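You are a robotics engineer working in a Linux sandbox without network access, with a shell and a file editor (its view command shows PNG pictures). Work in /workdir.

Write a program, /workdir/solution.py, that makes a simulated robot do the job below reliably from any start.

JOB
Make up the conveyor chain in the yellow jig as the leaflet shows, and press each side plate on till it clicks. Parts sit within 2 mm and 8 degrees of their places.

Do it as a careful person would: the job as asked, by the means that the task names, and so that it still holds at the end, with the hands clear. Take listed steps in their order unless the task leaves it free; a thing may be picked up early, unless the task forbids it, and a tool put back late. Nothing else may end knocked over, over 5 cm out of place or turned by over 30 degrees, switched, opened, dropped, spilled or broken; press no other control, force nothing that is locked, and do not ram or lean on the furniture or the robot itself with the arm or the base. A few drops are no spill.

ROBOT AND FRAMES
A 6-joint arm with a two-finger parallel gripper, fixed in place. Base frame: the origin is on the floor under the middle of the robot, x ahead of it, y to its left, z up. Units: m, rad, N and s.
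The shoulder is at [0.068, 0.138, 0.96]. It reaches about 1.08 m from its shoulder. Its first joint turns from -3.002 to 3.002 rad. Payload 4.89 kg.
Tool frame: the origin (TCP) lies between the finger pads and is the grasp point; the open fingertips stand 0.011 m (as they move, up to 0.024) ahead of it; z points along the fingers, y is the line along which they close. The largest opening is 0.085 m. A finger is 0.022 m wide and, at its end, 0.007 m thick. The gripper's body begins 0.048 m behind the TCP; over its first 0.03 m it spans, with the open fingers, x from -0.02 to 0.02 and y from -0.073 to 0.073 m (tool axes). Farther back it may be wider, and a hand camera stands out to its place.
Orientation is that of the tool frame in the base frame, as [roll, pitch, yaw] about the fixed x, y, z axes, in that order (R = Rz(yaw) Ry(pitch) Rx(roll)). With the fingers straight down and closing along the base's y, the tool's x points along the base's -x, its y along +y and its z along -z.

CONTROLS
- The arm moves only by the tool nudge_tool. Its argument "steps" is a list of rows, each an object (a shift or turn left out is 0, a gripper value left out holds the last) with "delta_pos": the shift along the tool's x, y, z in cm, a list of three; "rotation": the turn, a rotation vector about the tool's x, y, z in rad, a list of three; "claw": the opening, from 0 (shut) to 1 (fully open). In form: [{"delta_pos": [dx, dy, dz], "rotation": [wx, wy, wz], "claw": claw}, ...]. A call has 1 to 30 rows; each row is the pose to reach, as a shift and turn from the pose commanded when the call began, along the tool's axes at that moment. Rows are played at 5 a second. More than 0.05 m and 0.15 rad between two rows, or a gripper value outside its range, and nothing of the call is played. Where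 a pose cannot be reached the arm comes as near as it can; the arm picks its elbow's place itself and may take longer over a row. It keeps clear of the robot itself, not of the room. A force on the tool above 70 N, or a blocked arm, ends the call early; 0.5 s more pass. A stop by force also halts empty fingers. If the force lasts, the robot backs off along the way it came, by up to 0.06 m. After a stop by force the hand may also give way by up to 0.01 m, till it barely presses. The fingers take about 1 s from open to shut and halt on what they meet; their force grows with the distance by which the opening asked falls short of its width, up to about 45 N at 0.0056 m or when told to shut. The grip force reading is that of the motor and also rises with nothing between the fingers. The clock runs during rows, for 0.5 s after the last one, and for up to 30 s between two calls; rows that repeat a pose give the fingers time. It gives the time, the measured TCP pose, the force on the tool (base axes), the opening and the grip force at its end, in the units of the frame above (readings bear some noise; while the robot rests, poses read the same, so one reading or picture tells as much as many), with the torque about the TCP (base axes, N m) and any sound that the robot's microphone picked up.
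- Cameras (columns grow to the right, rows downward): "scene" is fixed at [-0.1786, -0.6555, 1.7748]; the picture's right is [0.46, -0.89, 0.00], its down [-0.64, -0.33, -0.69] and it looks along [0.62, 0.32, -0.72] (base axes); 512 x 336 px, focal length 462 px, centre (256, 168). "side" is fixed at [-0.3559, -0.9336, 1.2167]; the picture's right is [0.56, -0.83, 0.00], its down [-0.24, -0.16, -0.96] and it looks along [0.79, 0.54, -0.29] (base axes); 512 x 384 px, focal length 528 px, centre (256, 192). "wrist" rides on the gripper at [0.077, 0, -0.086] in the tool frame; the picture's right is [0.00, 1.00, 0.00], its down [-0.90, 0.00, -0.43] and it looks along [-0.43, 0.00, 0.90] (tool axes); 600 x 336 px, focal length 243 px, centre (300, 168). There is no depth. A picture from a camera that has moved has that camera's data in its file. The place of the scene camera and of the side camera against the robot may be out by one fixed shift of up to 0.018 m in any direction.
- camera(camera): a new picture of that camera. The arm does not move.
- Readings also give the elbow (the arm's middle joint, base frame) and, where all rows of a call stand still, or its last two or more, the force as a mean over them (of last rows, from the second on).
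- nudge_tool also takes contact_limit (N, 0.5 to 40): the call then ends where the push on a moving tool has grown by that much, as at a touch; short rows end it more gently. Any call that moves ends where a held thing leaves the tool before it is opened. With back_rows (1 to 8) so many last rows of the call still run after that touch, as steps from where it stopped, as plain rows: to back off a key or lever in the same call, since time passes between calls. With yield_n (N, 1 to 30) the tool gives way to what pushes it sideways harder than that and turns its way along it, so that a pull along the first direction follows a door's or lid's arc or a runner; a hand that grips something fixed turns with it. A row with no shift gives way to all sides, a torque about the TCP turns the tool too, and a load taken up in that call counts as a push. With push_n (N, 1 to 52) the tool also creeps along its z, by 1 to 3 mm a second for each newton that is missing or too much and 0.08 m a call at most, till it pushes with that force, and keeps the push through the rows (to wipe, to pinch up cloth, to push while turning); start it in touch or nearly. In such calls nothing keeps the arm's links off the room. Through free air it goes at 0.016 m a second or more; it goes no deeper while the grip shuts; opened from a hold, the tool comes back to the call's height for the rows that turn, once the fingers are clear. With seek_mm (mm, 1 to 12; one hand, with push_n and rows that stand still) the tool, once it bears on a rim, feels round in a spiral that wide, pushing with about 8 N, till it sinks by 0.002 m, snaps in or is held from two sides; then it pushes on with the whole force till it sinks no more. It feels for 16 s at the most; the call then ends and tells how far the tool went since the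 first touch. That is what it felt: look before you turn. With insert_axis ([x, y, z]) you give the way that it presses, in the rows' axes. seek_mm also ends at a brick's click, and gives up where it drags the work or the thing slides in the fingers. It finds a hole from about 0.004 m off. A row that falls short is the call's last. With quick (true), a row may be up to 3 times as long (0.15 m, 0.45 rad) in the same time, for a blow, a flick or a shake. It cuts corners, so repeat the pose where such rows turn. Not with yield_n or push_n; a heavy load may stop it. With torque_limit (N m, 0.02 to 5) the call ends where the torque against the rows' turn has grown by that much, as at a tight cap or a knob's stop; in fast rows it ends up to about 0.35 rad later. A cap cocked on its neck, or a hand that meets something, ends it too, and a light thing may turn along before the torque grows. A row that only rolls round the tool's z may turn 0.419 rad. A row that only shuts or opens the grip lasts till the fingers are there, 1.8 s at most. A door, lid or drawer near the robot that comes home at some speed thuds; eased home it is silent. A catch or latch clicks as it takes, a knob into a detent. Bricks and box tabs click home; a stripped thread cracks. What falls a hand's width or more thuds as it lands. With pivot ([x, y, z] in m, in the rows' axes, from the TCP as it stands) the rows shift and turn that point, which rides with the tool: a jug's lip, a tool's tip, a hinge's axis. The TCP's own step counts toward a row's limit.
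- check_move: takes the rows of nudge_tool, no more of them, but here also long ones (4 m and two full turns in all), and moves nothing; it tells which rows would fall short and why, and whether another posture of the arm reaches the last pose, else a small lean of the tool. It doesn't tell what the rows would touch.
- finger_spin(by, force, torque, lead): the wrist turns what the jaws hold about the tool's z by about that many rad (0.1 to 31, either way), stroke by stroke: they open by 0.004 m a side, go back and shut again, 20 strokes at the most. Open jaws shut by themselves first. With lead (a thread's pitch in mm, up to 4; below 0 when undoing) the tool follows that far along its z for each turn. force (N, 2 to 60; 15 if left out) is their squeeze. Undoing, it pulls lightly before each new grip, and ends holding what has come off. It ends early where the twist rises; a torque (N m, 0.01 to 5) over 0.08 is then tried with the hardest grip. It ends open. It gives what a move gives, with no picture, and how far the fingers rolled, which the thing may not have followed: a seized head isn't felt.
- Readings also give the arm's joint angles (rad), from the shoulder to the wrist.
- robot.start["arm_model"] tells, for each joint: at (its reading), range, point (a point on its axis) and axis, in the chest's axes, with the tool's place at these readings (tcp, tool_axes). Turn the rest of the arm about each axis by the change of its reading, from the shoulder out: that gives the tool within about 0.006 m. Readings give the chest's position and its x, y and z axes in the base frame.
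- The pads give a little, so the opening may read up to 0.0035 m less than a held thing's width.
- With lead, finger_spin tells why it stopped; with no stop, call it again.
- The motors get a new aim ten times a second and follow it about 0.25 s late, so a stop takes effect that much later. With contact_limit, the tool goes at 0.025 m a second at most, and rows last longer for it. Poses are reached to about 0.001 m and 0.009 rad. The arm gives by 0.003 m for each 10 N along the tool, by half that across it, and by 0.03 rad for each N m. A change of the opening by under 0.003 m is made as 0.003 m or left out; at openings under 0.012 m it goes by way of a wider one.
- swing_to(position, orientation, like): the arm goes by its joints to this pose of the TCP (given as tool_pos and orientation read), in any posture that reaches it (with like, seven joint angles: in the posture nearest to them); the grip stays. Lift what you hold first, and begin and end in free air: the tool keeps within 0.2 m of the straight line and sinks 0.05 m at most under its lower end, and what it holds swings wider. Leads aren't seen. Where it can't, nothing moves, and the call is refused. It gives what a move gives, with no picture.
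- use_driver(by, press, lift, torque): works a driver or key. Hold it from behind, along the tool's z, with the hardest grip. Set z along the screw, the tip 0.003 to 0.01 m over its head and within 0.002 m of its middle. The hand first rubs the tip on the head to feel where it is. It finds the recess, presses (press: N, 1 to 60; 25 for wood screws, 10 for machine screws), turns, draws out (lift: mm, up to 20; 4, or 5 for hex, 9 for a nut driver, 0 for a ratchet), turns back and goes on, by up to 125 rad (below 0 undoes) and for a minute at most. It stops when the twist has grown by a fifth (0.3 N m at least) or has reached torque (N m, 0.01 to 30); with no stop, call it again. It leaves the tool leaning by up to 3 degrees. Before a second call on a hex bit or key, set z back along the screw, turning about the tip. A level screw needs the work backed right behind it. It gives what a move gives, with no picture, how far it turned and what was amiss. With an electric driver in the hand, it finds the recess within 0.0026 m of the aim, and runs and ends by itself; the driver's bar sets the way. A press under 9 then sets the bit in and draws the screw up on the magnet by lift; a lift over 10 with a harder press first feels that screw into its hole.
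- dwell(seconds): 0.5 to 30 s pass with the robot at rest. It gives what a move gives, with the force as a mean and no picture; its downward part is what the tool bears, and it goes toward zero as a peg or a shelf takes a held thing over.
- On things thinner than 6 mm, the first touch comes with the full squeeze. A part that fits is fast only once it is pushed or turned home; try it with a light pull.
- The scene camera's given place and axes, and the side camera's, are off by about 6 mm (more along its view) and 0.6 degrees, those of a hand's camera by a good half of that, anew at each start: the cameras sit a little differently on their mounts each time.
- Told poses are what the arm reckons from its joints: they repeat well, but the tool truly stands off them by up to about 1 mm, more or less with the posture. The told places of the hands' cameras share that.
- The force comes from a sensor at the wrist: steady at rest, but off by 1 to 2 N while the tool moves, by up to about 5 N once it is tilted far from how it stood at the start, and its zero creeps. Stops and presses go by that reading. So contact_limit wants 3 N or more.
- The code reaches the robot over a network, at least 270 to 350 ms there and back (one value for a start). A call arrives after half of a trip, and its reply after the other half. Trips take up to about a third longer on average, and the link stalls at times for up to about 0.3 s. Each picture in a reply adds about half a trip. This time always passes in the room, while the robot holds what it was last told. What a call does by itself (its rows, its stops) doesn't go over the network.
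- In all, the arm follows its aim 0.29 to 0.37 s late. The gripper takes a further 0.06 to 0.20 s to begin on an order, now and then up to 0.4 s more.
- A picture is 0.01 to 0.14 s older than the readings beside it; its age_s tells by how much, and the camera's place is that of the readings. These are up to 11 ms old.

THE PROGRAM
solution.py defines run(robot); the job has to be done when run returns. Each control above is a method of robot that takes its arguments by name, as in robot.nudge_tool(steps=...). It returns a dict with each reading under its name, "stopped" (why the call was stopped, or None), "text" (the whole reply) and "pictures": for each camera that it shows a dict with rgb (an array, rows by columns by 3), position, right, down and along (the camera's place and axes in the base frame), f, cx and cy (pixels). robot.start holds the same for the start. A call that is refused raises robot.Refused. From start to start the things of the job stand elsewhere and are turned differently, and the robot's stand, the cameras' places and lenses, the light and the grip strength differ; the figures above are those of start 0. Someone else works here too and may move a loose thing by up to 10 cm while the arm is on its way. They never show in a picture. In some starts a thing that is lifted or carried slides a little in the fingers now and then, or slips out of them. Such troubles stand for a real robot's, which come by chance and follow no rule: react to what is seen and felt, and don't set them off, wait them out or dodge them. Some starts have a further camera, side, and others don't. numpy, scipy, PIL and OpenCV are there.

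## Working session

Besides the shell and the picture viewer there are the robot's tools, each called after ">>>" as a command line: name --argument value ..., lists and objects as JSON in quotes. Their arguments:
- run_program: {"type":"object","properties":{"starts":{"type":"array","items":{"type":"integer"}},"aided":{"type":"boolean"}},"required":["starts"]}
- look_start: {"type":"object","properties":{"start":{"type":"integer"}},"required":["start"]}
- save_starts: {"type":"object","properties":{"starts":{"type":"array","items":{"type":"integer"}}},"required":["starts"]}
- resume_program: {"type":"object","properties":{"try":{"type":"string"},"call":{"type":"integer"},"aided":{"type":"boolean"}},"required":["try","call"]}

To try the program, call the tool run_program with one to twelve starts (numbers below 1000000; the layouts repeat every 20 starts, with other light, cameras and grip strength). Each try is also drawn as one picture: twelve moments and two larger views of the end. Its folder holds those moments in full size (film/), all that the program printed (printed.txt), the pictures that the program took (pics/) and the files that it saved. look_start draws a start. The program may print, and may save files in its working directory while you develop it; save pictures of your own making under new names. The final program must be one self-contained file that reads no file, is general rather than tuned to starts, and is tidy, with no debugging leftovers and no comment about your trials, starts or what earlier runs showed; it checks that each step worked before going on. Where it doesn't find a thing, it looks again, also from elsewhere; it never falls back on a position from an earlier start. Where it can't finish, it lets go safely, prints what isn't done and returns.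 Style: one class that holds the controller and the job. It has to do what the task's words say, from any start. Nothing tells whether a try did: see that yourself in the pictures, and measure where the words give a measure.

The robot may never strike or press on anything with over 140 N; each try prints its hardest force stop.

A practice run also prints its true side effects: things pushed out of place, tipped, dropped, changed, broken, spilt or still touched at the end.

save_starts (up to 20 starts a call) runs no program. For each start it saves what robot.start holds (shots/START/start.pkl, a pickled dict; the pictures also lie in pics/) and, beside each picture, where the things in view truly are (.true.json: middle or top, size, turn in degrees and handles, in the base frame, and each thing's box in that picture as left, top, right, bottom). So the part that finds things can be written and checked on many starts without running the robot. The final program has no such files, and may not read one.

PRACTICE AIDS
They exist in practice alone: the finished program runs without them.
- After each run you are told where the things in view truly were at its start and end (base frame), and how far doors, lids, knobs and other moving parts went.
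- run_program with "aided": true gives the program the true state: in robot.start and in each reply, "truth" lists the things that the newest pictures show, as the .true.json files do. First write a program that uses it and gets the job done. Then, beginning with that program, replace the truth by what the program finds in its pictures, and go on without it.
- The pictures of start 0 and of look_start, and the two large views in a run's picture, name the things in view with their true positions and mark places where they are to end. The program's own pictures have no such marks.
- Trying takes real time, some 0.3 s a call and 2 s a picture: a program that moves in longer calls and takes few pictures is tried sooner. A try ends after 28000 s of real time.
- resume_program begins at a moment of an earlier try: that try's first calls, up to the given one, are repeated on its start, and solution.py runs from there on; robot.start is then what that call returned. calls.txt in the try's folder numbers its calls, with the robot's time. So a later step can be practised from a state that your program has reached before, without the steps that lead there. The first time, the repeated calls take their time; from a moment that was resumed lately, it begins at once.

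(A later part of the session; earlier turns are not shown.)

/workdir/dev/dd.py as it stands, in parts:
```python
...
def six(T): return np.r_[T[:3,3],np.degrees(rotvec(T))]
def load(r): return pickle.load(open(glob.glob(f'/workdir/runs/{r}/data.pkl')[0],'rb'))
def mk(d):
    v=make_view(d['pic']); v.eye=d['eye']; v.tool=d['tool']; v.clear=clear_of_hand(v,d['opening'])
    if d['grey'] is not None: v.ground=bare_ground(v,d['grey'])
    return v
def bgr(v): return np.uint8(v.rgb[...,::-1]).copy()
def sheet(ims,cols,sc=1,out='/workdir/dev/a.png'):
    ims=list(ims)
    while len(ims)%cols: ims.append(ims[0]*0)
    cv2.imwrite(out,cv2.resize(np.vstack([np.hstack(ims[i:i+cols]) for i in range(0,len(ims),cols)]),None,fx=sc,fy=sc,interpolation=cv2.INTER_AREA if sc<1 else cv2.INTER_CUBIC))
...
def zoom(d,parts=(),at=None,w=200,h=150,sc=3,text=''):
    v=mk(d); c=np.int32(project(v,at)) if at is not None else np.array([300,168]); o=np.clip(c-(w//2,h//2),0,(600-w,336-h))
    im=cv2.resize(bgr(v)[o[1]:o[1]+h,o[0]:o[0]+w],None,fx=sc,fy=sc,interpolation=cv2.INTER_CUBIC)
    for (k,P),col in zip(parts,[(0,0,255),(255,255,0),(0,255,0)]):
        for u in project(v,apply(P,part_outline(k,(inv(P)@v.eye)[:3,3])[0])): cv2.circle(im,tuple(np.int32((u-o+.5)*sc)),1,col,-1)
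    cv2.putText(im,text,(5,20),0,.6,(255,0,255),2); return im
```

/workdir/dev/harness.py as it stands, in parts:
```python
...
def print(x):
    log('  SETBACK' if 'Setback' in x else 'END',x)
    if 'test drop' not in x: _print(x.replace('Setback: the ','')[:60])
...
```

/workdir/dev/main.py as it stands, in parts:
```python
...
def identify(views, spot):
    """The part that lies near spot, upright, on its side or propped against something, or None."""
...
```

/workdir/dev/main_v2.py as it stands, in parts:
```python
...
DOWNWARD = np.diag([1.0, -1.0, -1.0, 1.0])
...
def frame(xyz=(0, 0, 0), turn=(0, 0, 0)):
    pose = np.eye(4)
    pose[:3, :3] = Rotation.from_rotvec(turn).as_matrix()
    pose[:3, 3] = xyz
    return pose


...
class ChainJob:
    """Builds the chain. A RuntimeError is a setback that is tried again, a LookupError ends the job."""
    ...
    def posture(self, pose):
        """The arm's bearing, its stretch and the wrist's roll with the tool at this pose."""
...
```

```bash
cd /workdir && grep -n "short" runs/022_*/dbg.txt | cut -c1-330 | head -30
```

```text
runs/022_start54/dbg.txt:83:      short 553.20 [ 1.2  -0.13  2.45 -0.21 -0.11 -0.06] []
runs/022_start56/dbg.txt:73:      short 498.00 [1.06 0.64 2.2  0.   0.   0.04] []
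runs/022_start56/dbg.txt:98:      short 638.40 [-0.01  0.14  2.72  0.07 -0.11  0.11] []
runs/022_start56/dbg.txt:133:      short 835.60 [ 0.14 -0.13  2.5  -0.06 -0.   -0.25] []
runs/022_start58/dbg.txt:1:      short 5.50 [ 0.06 -0.23 -0.03 -0.06  6.93  0.07] []
runs/022_start58/dbg.txt:2:      short 6.70 [ 0.1  -0.33  0.06 -0.06  7.05  0.07] []
runs/022_start58/dbg.txt:3:      short 7.90 [ 0.1  -0.33  0.06 -0.06  7.05  0.07] []
runs/022_start58/dbg.txt:4:      short 9.20 [ 0.1  -0.33  0.06 -0.06  7.05  0.07] []
runs/022_start58/dbg.txt:5:      short 13.60 [  -3.2  -131.8     0.68    3.42    9.13   14.89] []
runs/022_start58/dbg.txt:6:      short 14.80 [  -2.45 -130.67    0.55    3.37    9.12   14.96] []
runs/022_start58/dbg.txt:7:      short 16.00 [  -2.73 -129.7     0.53    3.37    9.12   14.96] []
runs/022_start58/dbg.txt:8:      short 17.20 [  -3.4  -127.92    0.63    3.2     9.11   14.4 ] []
runs/022_start58/dbg.txt:9:      short 19.00 [  -2.24 -126.71    1.11    4.79   20.06   14.15] []
runs/022_start58/dbg.txt:10:      short 20.20 [  -2.29 -126.71    1.02    4.79   20.06   14.15] []
runs/022_start58/dbg.txt:11:      short 21.40 [  -2.29 -126.71    1.02    4.79   20.06   14.15] []
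runs/022_start58/dbg.txt:12:      short 22.60 [  -2.29 -126.71    1.02    4.79   20.06   14.15] []
runs/022_start58/dbg.txt:13:      short 24.60 [  -2.85 -125.78   -0.6     1.13   -8.43   14.83] []
runs/022_start58/dbg.txt:14:      short 25.80 [  -2.76 -125.74   -0.5     1.13   -8.43   14.83] []
runs/022_start58/dbg.txt:15:      short 27.10 [  -2.85 -125.78   -0.6     1.13   -8.43   14.83] []
runs/022_start58/dbg.txt:16:      short 28.30 [  -2.76 -125.74   -0.6     1.13   -8.43   14.83] []
runs/022_start58/dbg.txt:17:      short 30.10 [215.79 276.75 -67.28  -9.4    8.29 -41.42] []
runs/022_start58/dbg.txt:18:      short 31.50 [215.87 276.69 -67.3   -9.4    8.29 -41.42] []
runs/022_start58/dbg.txt:19:      short 32.70 [215.87 276.69 -67.3   -9.4    8.29 -41.42] []
runs/022_start58/dbg.txt:20:      short 33.90 [215.76 276.75 -67.37  -9.4    8.29 -41.42] []
runs/022_start58/dbg.txt:21:      short 35.70 [ 198.12  276.75 -108.81  -13.55   19.22  -40.44] []
runs/022_start58/dbg.txt:22:      short 36.90 [ 198.19  276.69 -108.84  -13.55   19.22  -40.44] []
runs/022_start58/dbg.txt:23:      short 38.10 [ 198.19  276.69 -108.84  -13.55   19.22  -40.44] []
runs/022_start58/dbg.txt:24:      short 39.40 [ 198.08  276.75 -108.89  -13.55   19.22  -40.44] []
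runs/022_start58/dbg.txt:27:      short 85.50 [-2.73  0.18 -0.67 -0.09  0.11 -0.17] []
runs/022_start58/dbg.txt:28:      short 98.40 [ 3.19  1.36  2.53  0.21  0.11 -0.05] []
```

```bash
cd /workdir/dev && cat > /tmp/a.py <<'E'
from dd import *
D=load('022_start57')
V=[mk(D[37]),mk(D[38])]
p=identify(V,D[38]['spot'])
print(p.kind,p.evidence,six(inv(D[38]['jig'])@p.pose))
ims=[zoom(D[i],[(p.kind,p.pose)],p.pose[:3,3]) for i in (37,38)]
E=load('022_start58')
print([(i,d['tag'],d['t']) for i,d in enumerate(E[:12])])
sheet(ims,2,1,'/workdir/dev/a.png')
sheet([bgr(mk(d)) for d in E[:9]],3,.6,'/workdir/dev/b.png')
for d in E[:9]: print(six(d['tool']))
print([t for t in E[9]['truth'] if 'jig' in t['name']])
E
PYTHONPATH=. python /tmp/a.py; sed -n 25,26p ../runs/022_start58/dbg.txt; head -c 2500 ../runs/022_start58/calls.txt
```

```text
rough [472.53 442.98 753.14   0.     0.   -45.09]
True jig [473.65 445.61 758.43   0.     0.   -45.04] lens [ 0.48  0.65 -2.54 -0.04  0.06  0.01] 0.11 -0.18 0.92 [([0.474, 0.446, 0.757], -45.0)]
1 3.4 s nudge_tool
2 3.9 s camera
3 5.5 s nudge_tool
4 6.7 s nudge_tool
5 7.9 s nudge_tool
6 9.2 s nudge_tool
7 9.5 s camera
8 11.3 s nudge_tool
9 11.6 s camera
10 13.6 s nudge_tool
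11 14.8 s nudge_tool
12 16.0 s nudge_tool
13 17.2 s nudge_tool
14 17.6 s camera
15 19.0 s nudge_tool
16 20.2 s nudge_tool
17 21.4 s nudge_tool
18 22.6 s nudge_tool
19 23.1 s camera
20 24.6 s nudge_tool
21 25.8 s nudge_tool
22 27.1 s nudge_tool
23 28.3 s nudge_tool
24 28.7 s camera
25 30.1 s nudge_tool
26 31.5 s nudge_tool
27 32.7 s nudge_tool
28 33.9 s nudge_tool
29 34.3 s camera
30 35.7 s nudge_tool
31 36.9 s nudge_tool
32 38.1 s nudge_tool
33 39.4 s nudge_tool
34 39.7 s camera
35 43.1 s nudge_tool
36 43.5 s camera
37 46.4 s nudge_tool
38 46.7 s camera
39 48.5 s nudge_tool
40 49.0 s camera
41 50.8 s nudge_tool
42 51.1 s camera
43 55.3 s nudge_tool
44 55.7 s camera
45 57.6 s nudge_tool
46 58.1 s camera
47 61.7 s nudge_tool
48 62.1 s camera
49 63.9 s nudge_tool
50 64.3 s camera
51 66.0 s nudge_tool
52 66.4 s camera
53 70.0 s nudge_tool
54 70.4 s camera
55 72.5 s nudge_tool
56 72.9 s camera
57 76.5 s nudge_tool
58 80.0 s nudge_tool
59 80.4 s camera
60 82.2 s nudge_tool
61 82.6 s camera
62 85.5 s nudge_tool
63 86.9 s nudge_tool
64 87.2 s camera
65 89.3 s nudge_tool
66 89.7 s camera
67 91.6 s nudge_tool
68 92.0 s camera
69 95.0 s nudge_tool
70 95.5 s camera
71 98.4 s nudge_tool
72 99.7 s nudge_tool
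73 100.0 s camera
74 102.0 s nudge_tool
75 102.5 s camera
76 104.5 s nudge_tool
77 104.8 s camera
78 107.1 s nudge_tool
79 107.5 s camera
80 110.9 s nudge_tool
81 111.3 s camera
82 114.6 s nudge_tool
83 115.1 s camera
84 119.5 s nudge_tool
85 122.0 s nudge_tool
86 123.6 s nudge_tool
87 125.3 s nudge_tool
88 127.3 s nudge_tool
89 129.1 s nudge_tool
90 129.5 s camera
91 133.0 s nudge_tool
92 134.2 s nudge_tool
93 135.4 s nudge_tool
94 137.4 s nudge_tool
95 139.5 s nudge_tool
96 141.5 s nudge_tool
97 142.7 s nudge_tool
98 144.7 s nudge_tool
99 145.1 s camera
100 148.5 s nudge_tool
101 148.8 s camera
102 151.3 s nudge_tool
103 152.5 s nudge_tool
104 152.9 s camera
105 156.3 s nudge_tool
106 156.7 s camera
107 160.2 s nudge_tool
108 160.5 s camera
109 164.9 s nudge_tool
110 167.1 s nudge_tool
111 168.7 s nudge_tool
112 170.5 s nudge_tool
113 173.5 s nudge_tool
114 175.3 s nudge_tool
115 175.7 s camera
116 179.2 s nudge_tool
117 180.6 s nudge_tool
118 182.6 s nudge_tool
119 184.4 s nudge_tool
120 186.4 s nudge_tool
121 187.6 s nudge_tool
122 189.6 s nudge_tool
123 190.0 s camera
124 193.4 s nuTraceback (most recent call last):
  File "/tmp/a.py", line 1, in <module>
    from dd import *
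  File "/workdir/dev/dd.py", line 2, in <module>
    from main import *
  File "/workdir/dev/main.py", line 10, in <module>
    import cv2
ModuleNotFoundError: No module named 'cv2'
```

View /workdir/dev/a.png

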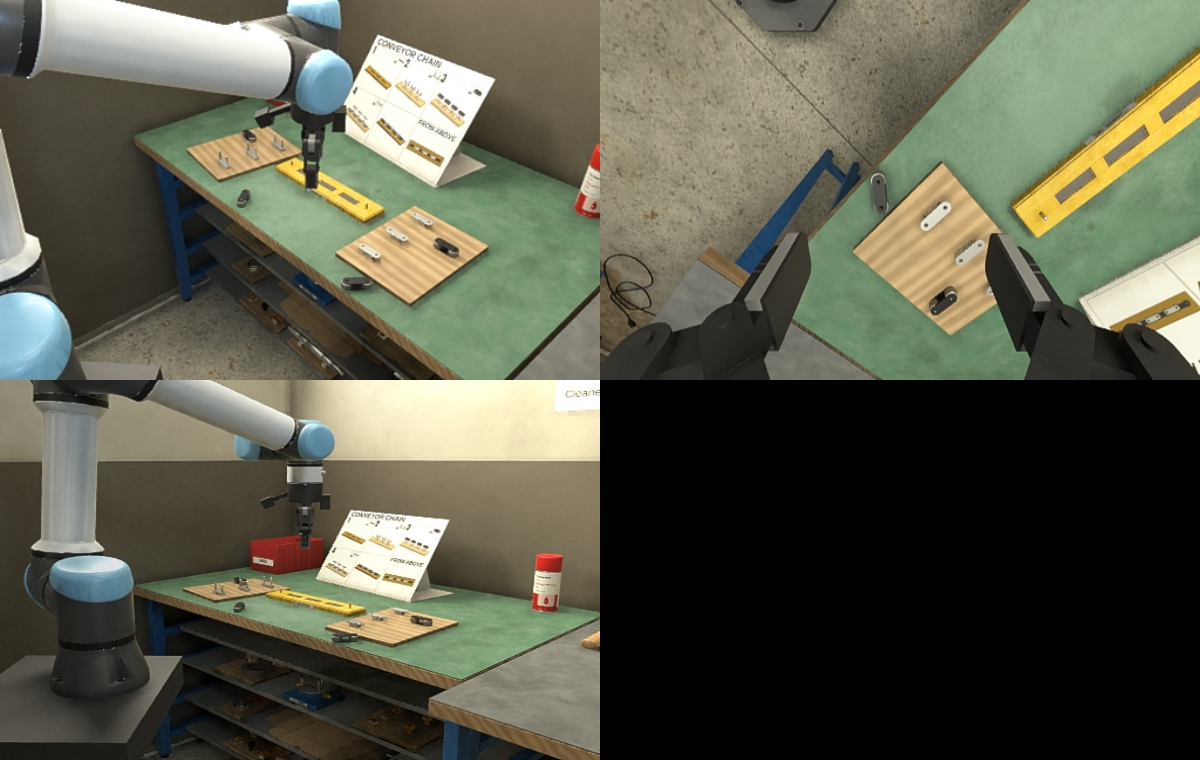

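View /workdir/dev/b.png

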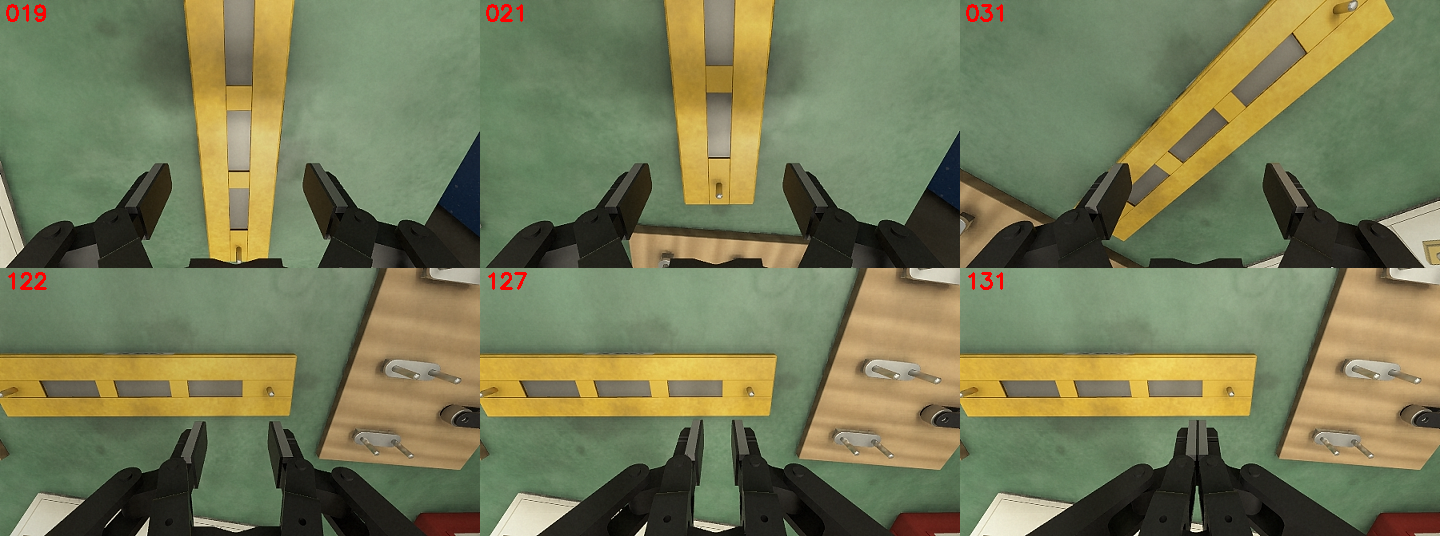

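```bash
cd /workdir/dev && cp /tmp/a.py q.py && python q.py
```

```text
pin link 30.485288062649026 [-76.74  -1.15   2.74   0.5  173.55  35.55]
[(0, 'locate_jig', 3.4), (1, 'locate_jig', 9.2), (2, 'locate_jig', 11.3), (3, 'locate_jig', 17.2), (4, 'locate_jig', 22.6), (5, 'locate_jig', 28.3), (6, 'locate_jig', 33.9), (7, 'locate_jig', 39.4), (8, 'locate_jig', 43.1), (9, 'measure_jig', 46.4), (10, 'measure_jig', 48.5), (11, 'measure_jig', 50.8)]
[  -5.5   493.7  1120.   -108.98  125.22   16.6 ]
[  -5.56  493.78 1119.75 -106.56  122.64   20.44]
[  -6.02  493.68 1119.95 -117.84  135.69   -0.21]
[-116.25  450.42 1120.09 -129.48  116.84    9.06]
[-116.78  449.14 1120.09 -129.19  116.61    9.62]
[-118.19  449.02 1120.24 -129.17  116.62    9.59]
[-118.15  449.02 1120.28 -129.16  116.64    9.58]
[-118.12  449.02 1120.31 -129.15  116.64    9.58]
[ 239.33  466.42 1119.29   81.41 -160.49    0.73]
[{'name': 'chain jig', 'centre': [0.474, 0.446, 0.757], 'size': [0.32, 0.07, 0.034], 'yaw': -45.0, 'tilt': 0, 'foot_top_z': [0.74, 0.774]}]
```

View /workdir/dev/a.png

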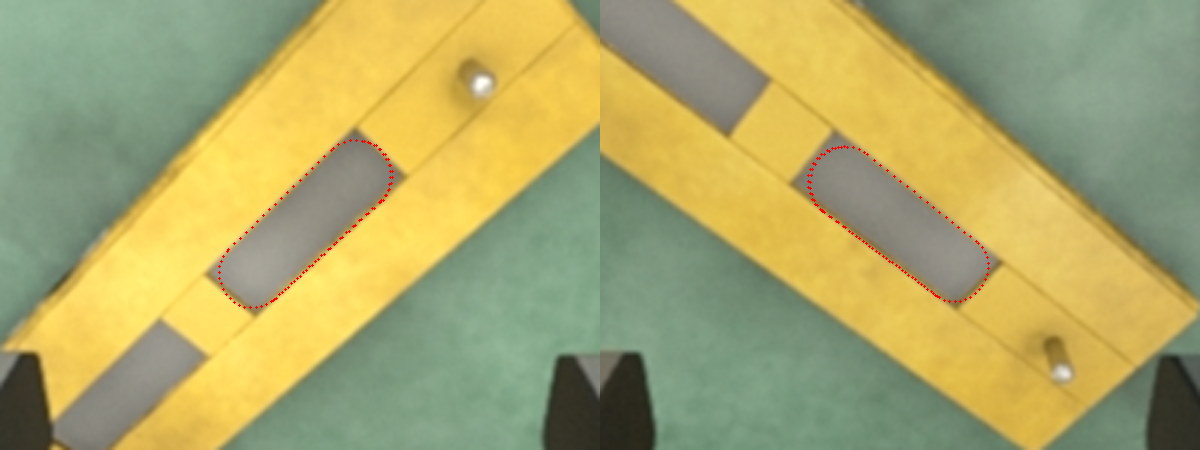

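View /workdir/dev/b.png

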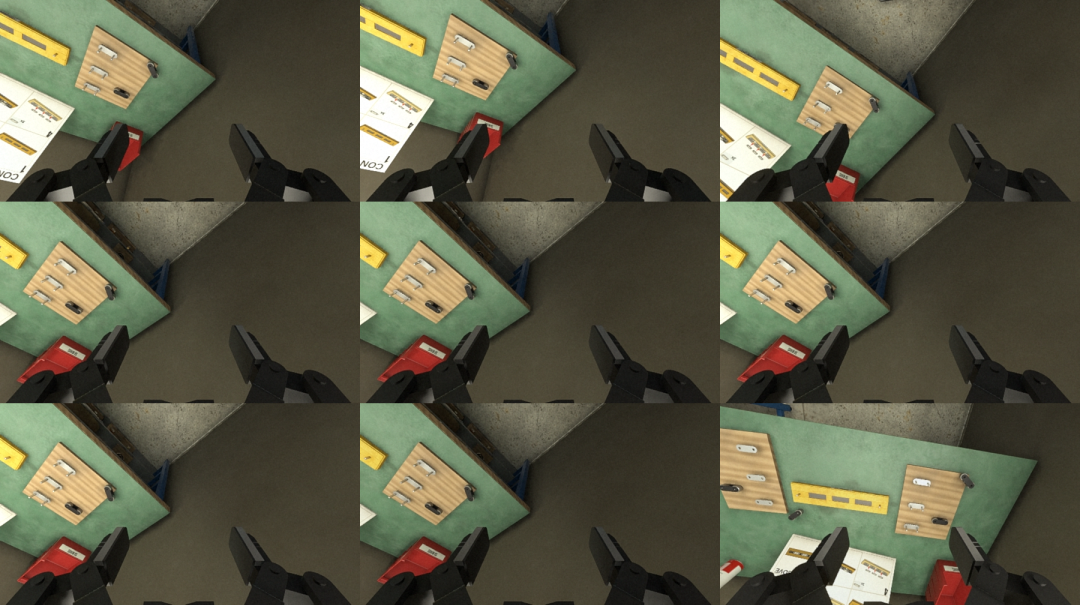

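```bash
cd /workdir/dev && cat > q.py <<'E'
from dd import *
import json,os
for n in sorted(map(int,os.listdir('../shots'))):
    S=pickle.load(open(f'../shots/{n}/start.pkl','rb'))
    T=[]
    for f in glob.glob(f'../shots/{n}/pics/*.true.json'):
        j=json.load(open(f)); T+= j if isinstance(j,list) else j.get('things',[])
    jig=[t for t in T if 'jig' in t['name']][:1]
    c=ChainJob(SimpleNamespace(start=S))
    J=np.array(jig[0]['centre'])*1000 if jig else np.zeros(3)
    print(n,np.round(S['tool_pos'],2),np.round(S['orientation'],2),'bear',round(c.posture(c.aim).bearing,2),'roll',round(c.posture(c.aim).roll,2),'jig',J,jig and jig[0]['yaw'],'jb',round(c.posture(frame(J)@DOWNWARD).bearing,2),list(S['pictures']),c.shoulder.round())
E
python q.py; grep -n "def spot_jig" -A28 main_v2.py; grep -n "def locate_jig" -A28 main_v2.py
```

```text
0 [0.55 0.1  0.98] [-3.14 -0.    3.14] bear -0.06 roll 0.06 jig [ 728. -262.  757.] -135.0 jb -0.56 ['scene', 'wrist', 'side'] [ 60.   0. 960.]
1 [0.56 0.03 1.07] [-3.14  0.   -3.14] bear -0.21 roll 0.21 jig [438. 339. 757.] -45.0 jb 0.46 ['scene', 'wrist', 'side'] [ 60.   0. 960.]
2 [0.53 0.18 1.  ] [3.14 0.   3.14] bear 0.1 roll -0.1 jig [474. 516. 757.] -45.0 jb 0.69 ['scene', 'wrist', 'side'] [ 60.  -0. 960.]
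3 [0.55 0.05 1.04] [ 3.14 -0.    3.14] bear -0.18 roll 0.17 jig [474. 587. 757.] -45.0 jb 0.77 ['scene', 'wrist', 'side'] [ 60.   0. 960.]
4 [0.15 0.47 1.04] [ 3.14 -0.    3.14] bear 1.1 roll -1.1 jig [509. 339. 757.] -45.0 jb 0.41 ['scene', 'wrist', 'side'] [ 60.  -0. 960.]
5 [0.54 0.25 1.07] [-3.14  0.   -3.14] bear 0.24 roll -0.24 jig [474. 445. 757.] -45.0 jb 0.6 ['scene', 'wrist', 'side'] [ 60.  -0. 960.]
6 [0.55 0.08 1.04] [-3.14  0.    3.14] bear -0.11 roll 0.11 jig [ 587. -403.  757.] -135.0 jb -0.86 ['scene', 'wrist', 'side'] [ 60.   0. 960.]
7 [0.61 0.02 1.08] [-3.14  0.    3.14] bear -0.2 roll 0.2 jig [474. 446. 757.] -45.0 jb 0.6 ['scene', 'wrist', 'side'] [ 60.   0. 960.]
8 [0.53 0.17 1.  ] [3.14 0.   3.14] bear 0.07 roll -0.07 jig [403. 375. 757.] -45.0 jb 0.56 ['scene', 'wrist', 'side'] [ 60.   0. 960.]
9 [0.28 0.53 1.06] [-3.14  0.   -3.14] bear 0.95 roll -0.95 jig [438. 339. 757.] -45.0 jb 0.46 ['scene', 'wrist', 'side'] [ 60.   0. 960.]
10 [-0.02  0.56  1.06] [-3.14  0.   -3.14] bear 1.47 roll -1.47 jig [403. 728. 757.] -45.0 jb 0.96 ['scene', 'wrist', 'side'] [ 60.   0. 960.]
11 [0.39 0.24 1.  ] [ 3.14 -0.    3.14] bear 0.3 roll -0.3 jig [474. 516. 757.] -45.0 jb 0.69 ['scene', 'wrist', 'side'] [ 60.  -0. 960.]
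12 [0.37 0.38 0.99] [-3.14  0.   -3.14] bear 0.6 roll -0.6 jig [474. 375. 757.] -45.0 jb 0.49 ['scene', 'wrist', 'side'] [ 60.   0. 960.]
13 [0.56 0.07 1.06] [3.14 0.   3.14] bear -0.14 roll 0.14 jig [474. 516. 757.] -45.0 jb 0.69 ['scene', 'wrist', 'side'] [ 60.   0. 960.]
14 [0.16 0.52 1.02] [3.14 0.   3.14] bear 1.13 roll -1.13 jig [438. 481. 757.] -45.0 jb 0.68 ['scene', 'wrist', 'side'] [ 60.  -0. 960.]
15 [0.4  0.2  1.09] [3.14 0.   3.14] bear 0.17 roll -0.17 jig [438. 339. 757.] -45.0 jb 0.46 ['scene', 'wrist', 'side'] [ 60.   0. 960.]
16 [ 0.28 -0.44  1.06] [ 3.14  0.   -3.14] bear -1.38 roll 1.38 jig [ 587. -403.  757.] -135.0 jb -0.86 ['scene', 'wrist', 'side'] [ 60.   0. 960.]
17 [0.14 0.51 1.01] [3.14 0.   3.14] bear 1.16 roll -1.16 jig [474. 446. 757.] -45.0 jb 0.6 ['scene', 'wrist', 'side'] [ 60.  -0. 960.]
18 [0.37 0.45 1.06] [ 3.14  0.   -3.14] bear 0.72 roll -0.72 jig [474. 446. 757.] -45.0 jb 0.6 ['scene', 'wrist', 'side'] [ 60.  -0. 960.]
19 [0.23 0.59 1.09] [-3.14  0.   -3.14] bear 1.06 roll -1.06 jig [474. 445. 757.] -45.0 jb 0.6 ['scene', 'wrist', 'side'] [ 60.  -0. 960.]
50 [0.38 0.41 1.  ] [ 3.14  0.   -3.14] bear 0.65 roll -0.65 jig [403. 728. 757.] -45.0 jb 0.96 ['scene', 'wrist', 'side'] [ 60.   0. 960.]
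51 [0.59 0.1  1.01] [ 3.14  0.   -3.14] bear -0.07 roll 0.07 jig [474. 516. 757.] -45.0 jb 0.69 ['scene', 'wrist', 'side'] [ 60.   0. 960.]
54 [0.56 0.03 1.04] [3.14 0.   3.14] bear -0.2 roll 0.2 jig [438. 481. 757.] -45.0 jb 0.68 ['scene', 'wrist', 'side'] [ 60.   0. 960.]
55 [0.6  0.18 1.06] [ 3.14  0.   -3.14] bear 0.09 roll -0.09 jig [438. 339. 757.] -45.0 jb 0.46 ['scene', 'wrist', 'side'] [ 60.   0. 960.]
56 [ 0.42 -0.16  1.06] [-3.14  0.   -3.14] bear -0.77 roll 0.77 jig [ 587. -403.  757.] -135.0 jb -0.86 ['scene', 'wrist', 'side'] [ 60.   0. 960.]
57 [0.11 0.6  1.07] [ 3.14  0.   -3.14] bear 1.26 roll -1.26 jig [474. 445. 757.] -45.0 jb 0.6 ['scene', 'wrist', 'side'] [ 60.   0. 960.]
58 [0.01 0.64 1.05] [3.14 0.   3.14] bear 1.43 roll -1.43 jig [474. 446. 757.] -45.0 jb 0.6 ['scene', 'wrist', 'side'] [ 60.   0. 960.]
59 [0.27 0.46 1.02] [ 3.14  0.   -3.14] bear 0.88 roll -0.88 jig [474. 446. 757.] -45.0 jb 0.6 ['scene', 'wrist', 'side'] [ 60.   0. 960.]
60 [ 0.52 -0.32  1.05] [ 3.14  0.   -3.14] bear -0.86 roll 0.86 jig [ 728. -262.  757.] -135.0 jb -0.56 ['scene', 'wrist', 'side'] [ 60.   0. 960.]
61 [0.28 0.4  1.06] [ 3.14  0.   -3.14] bear 0.76 roll -0.76 jig [438. 339. 757.] -45.0 jb 0.46 ['scene', 'wrist', 'side'] [ 60.   0. 960.]
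62 [0.46 0.   1.01] [3.14 0.   3.14] bear -0.33 roll 0.33 jig [474. 516. 757.] -45.0 jb 0.69 ['scene', 'wrist', 'side'] [ 60.  -0. 960.]
63 [0.54 0.15 1.01] [ 3.14 -0.   -3.14] bear 0.02 roll -0.02 jig [474. 587. 757.] -45.0 jb 0.77 ['scene', 'wrist', 'side'] [ 60.   0. 960.]
64 [0.13 0.43 1.06] [-3.14  0.    3.14] bear 1.09 roll -1.09 jig [509. 339. 757.] -45.0 jb 0.41 ['scene', 'wrist', 'side'] [ 60.   0. 960.]
65 [0.11 0.42 0.98] [-3.14 -0.    3.14] bear 1.14 roll -1.13 jig [474. 445. 757.] -45.0 jb 0.6 ['scene', 'wrist', 'side'] [ 60.  -0. 960.]
66 [ 0.5  -0.01  1.  ] [-3.14  0.    3.14] bear -0.32 roll 0.32 jig [ 587. -403.  757.] -135.0 jb -0.86 ['scene', 'wrist', 'side'] [ 60.   0. 960.]
67 [0.2  0.59 1.09] [3.14 0.   3.14] bear 1.11 roll -1.11 jig [474. 445. 757.] -45.0 jb 0.6 ['scene', 'wrist', 'side'] [ 60.   0. 960.]
68 [0.09 0.45 1.07] [3.14 0.   3.14] bear 1.2 roll -1.2 jig [403. 375. 757.] -45.0 jb 0.56 ['scene', 'wrist', 'side'] [ 60.   0. 960.]
69 [0.42 0.22 1.08] [-3.14  0.    3.14] bear 0.24 roll -0.24 jig [438. 339. 757.] -45.0 jb 0.46 ['scene', 'wrist', 'side'] [ 60.  -0. 960.]
70 [-0.03  0.5   1.08] [ 3.14  0.   -3.14] bear 1.48 roll -1.48 jig [403. 728. 757.] -45.0 jb 0.96 ['scene', 'wrist', 'side'] [ 60.   0. 960.]
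90 [0.45 0.42 1.03] [-3.14 -0.   -3.14] bear 0.58 roll -0.58 jig [403. 728. 757.] -45.0 jb 0.96 ['scene', 'wrist', 'side'] [ 60.   0. 960.]
239:def spot_jig(views):
240-    """Rough pose of the most jig-like yellow patch within reach; its length gives its distance."""
241-    best, least = None, 0.4
242-    for view, level in product(views, (-0.35, -0.45, -0.55, -0.7, -0.85)):
243-        yellow = (view.blue < level) & (abs(view.red - 0.2) < 0.27) & (view.rgb[..., 0] > 90)
244-        for contour in cv2.findContours(np.uint8(yellow), cv2.RETR_EXTERNAL, cv2.CHAIN_APPROX_NONE)[0]:
245-            if cv2.contourArea(contour) < 200:
246-                continue
247-            shape = np.float32(1000 * slopes(view, contour[:, 0])[:, :2])
248-            middle, (length, width), angle = cv2.minAreaRect(shape)
249-            if length < width:
250-                length, width, angle = width, length, angle + 90
251-            place = view.eye[:3, 3] + np.r_[middle, -1000] * (JIG_TOP[0] + 4) / length
252-            misfit = abs(4.4 * width / length - 1) + 1 - cv2.contourArea(shape) / max(length * width, 1)
253-            if misfit < least and norm(middle) < 1900 and norm(place[:2]) < 1100 and place[2] > 300:
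254-                best, least = frame(place, np.radians(angle) * UP), misfit
255-    if best is not None and best[:2, 1] @ best[:2, 3] < 0:
256-        best = best @ frame(turn=np.pi * UP)
257-    return best
258-
259-
260-def spot_parts(view, z):
261-    """Place and darkness of each part-sized island in the bare ground."""
262-    covered = np.uint8(view.bench * (1 - view.ground))
263-    count, labels = cv2.connectedComponents(cv2.morphologyEx(covered, cv2.MORPH_OPEN, np.ones((4, 4))))
264-    for island in (np.uint8(labels == label) for label in range(1, count)):
265-        shore = cv2.dilate(island, np.ones((9, 9))) > cv2.dilate(island, np.ones((5, 5)))
266-        contour = cv2.findContours(island, cv2.RETR_EXTERNAL, cv2.CHAIN_APPROX_NONE)[0][0]
267-        shape = view.eye[:3, 3] + slopes(view, contour[:, 0]) * (view.eye[2, 3] - z)
```

```bash
cd /workdir/dev && cat > q.py <<'E'
from dd import *
import json,os
for n in sorted(map(int,os.listdir('../shots'))):
    S=pickle.load(open(f'../shots/{n}/start.pkl','rb'))
    T=[]
    for f in glob.glob(f'../shots/{n}/pics/*.true.json'):
        j=json.load(open(f)); T+= j if isinstance(j,list) else j.get('things',[])
    jig=[t for t in T if 'jig' in t['name']][:1]
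    c=ChainJob(SimpleNamespace(start=S))
    J=np.array(jig[0]['centre'])*1000
    p=S['pictures']['scene']; e=np.array(p['position'])*1000; a=np.array(p['along'])
    o=[]
    for z in (757,960):
        h=e+a*(z-e[2])/a[2]; o.append((h[:2].round(),round(c.posture(frame(h)@DOWNWARD).bearing-c.posture(frame(J)@DOWNWARD).bearing,2)))
    if n<20 or n in (57,58,70): print(n,e.round(),J[:2],*[x for y in o for x in y])
print(S['arm_model']['range'])
E
python q.py
```

```text
0 [-179. -656. 1775.] [ 728. -262.] [ 696. -209.] 0.04 [ 521. -298.] -0.26
1 [1281.  -23. 1680.] [438. 339.] [330. 260.] -0.06 [539. 198.] -0.33
2 [-193.  353. 1540.] [474. 516.] [593. 537.] -0.08 [389. 489.] 0.06
3 [-229.  489. 1564.] [474. 587.] [533. 472.] -0.19 [341. 476.] 0.02
4 [ 773. -377. 1346.] [509. 339.] [493. 424.] 0.15 [589. 148.] -0.38
5 [-108.  444. 1598.] [474. 445.] [460. 356.] -0.13 [323. 377.] 0.07
6 [-138. -509. 1446.] [ 587. -403.] [ 625. -343.] 0.11 [ 401. -392.] -0.26
7 [ 426.  942. 1595.] [474. 446.] [375. 339.] -0.07 [387. 485.] 0.15
8 [-124.  476. 1625.] [403. 375.] [460. 374.] -0.06 [324. 398.] 0.14
9 [ 553. -440. 1357.] [438. 339.] [375. 442.] 0.24 [435. 144.] -0.44
10 [ 459.   54. 1528.] [403. 728.] [279. 685.] 0.11 [327. 519.] -0.1
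11 [ 478. -981. 1714.] [474. 516.] [448. 596.] 0.11 [455. 262.] -0.39
12 [ 499. -250. 1556.] [474. 375.] [419. 382.] 0.06 [439. 221.] -0.28
13 [-212.  512. 1538.] [474. 516.] [488. 441.] -0.11 [306. 459.] 0.13
14 [ 745.  -68. 1531.] [438. 481.] [387. 477.] 0.05 [481. 334.] -0.27
15 [-192.  372. 1548.] [438. 339.] [452. 250.] -0.19 [286. 281.] 0.05
16 [ 513.  332. 1442.] [ 587. -403.] [ 495. -387.] -0.1 [ 501. -174.] 0.19
17 [ 392. -334. 1410.] [474. 446.] [427. 512.] 0.13 [416. 249.] -0.3
18 [ 638. -555. 1614.] [474. 446.] [388. 522.] 0.19 [447. 267.] -0.29
19 [ 513. -326. 1361.] [474. 445.] [417. 523.] 0.16 [449. 238.] -0.35
57 [ 428. -364. 1357.] [474. 445.] [430. 542.] 0.17 [429. 235.] -0.34
58 [ 495. -336. 1350.] [474. 446.] [420. 550.] 0.19 [446. 246.] -0.33
70 [ 281.    2. 1486.] [403. 728.] [273. 713.] 0.14 [275. 515.] -0.03
[[-2.96706, 2.96706], [-1.65806, 1.95477], [0.0, 0.0], [0.03491, 2.86234], [-1.15192, 4.76475], [-2.96706, 2.96706], [-3.05433, 3.05433]]
```

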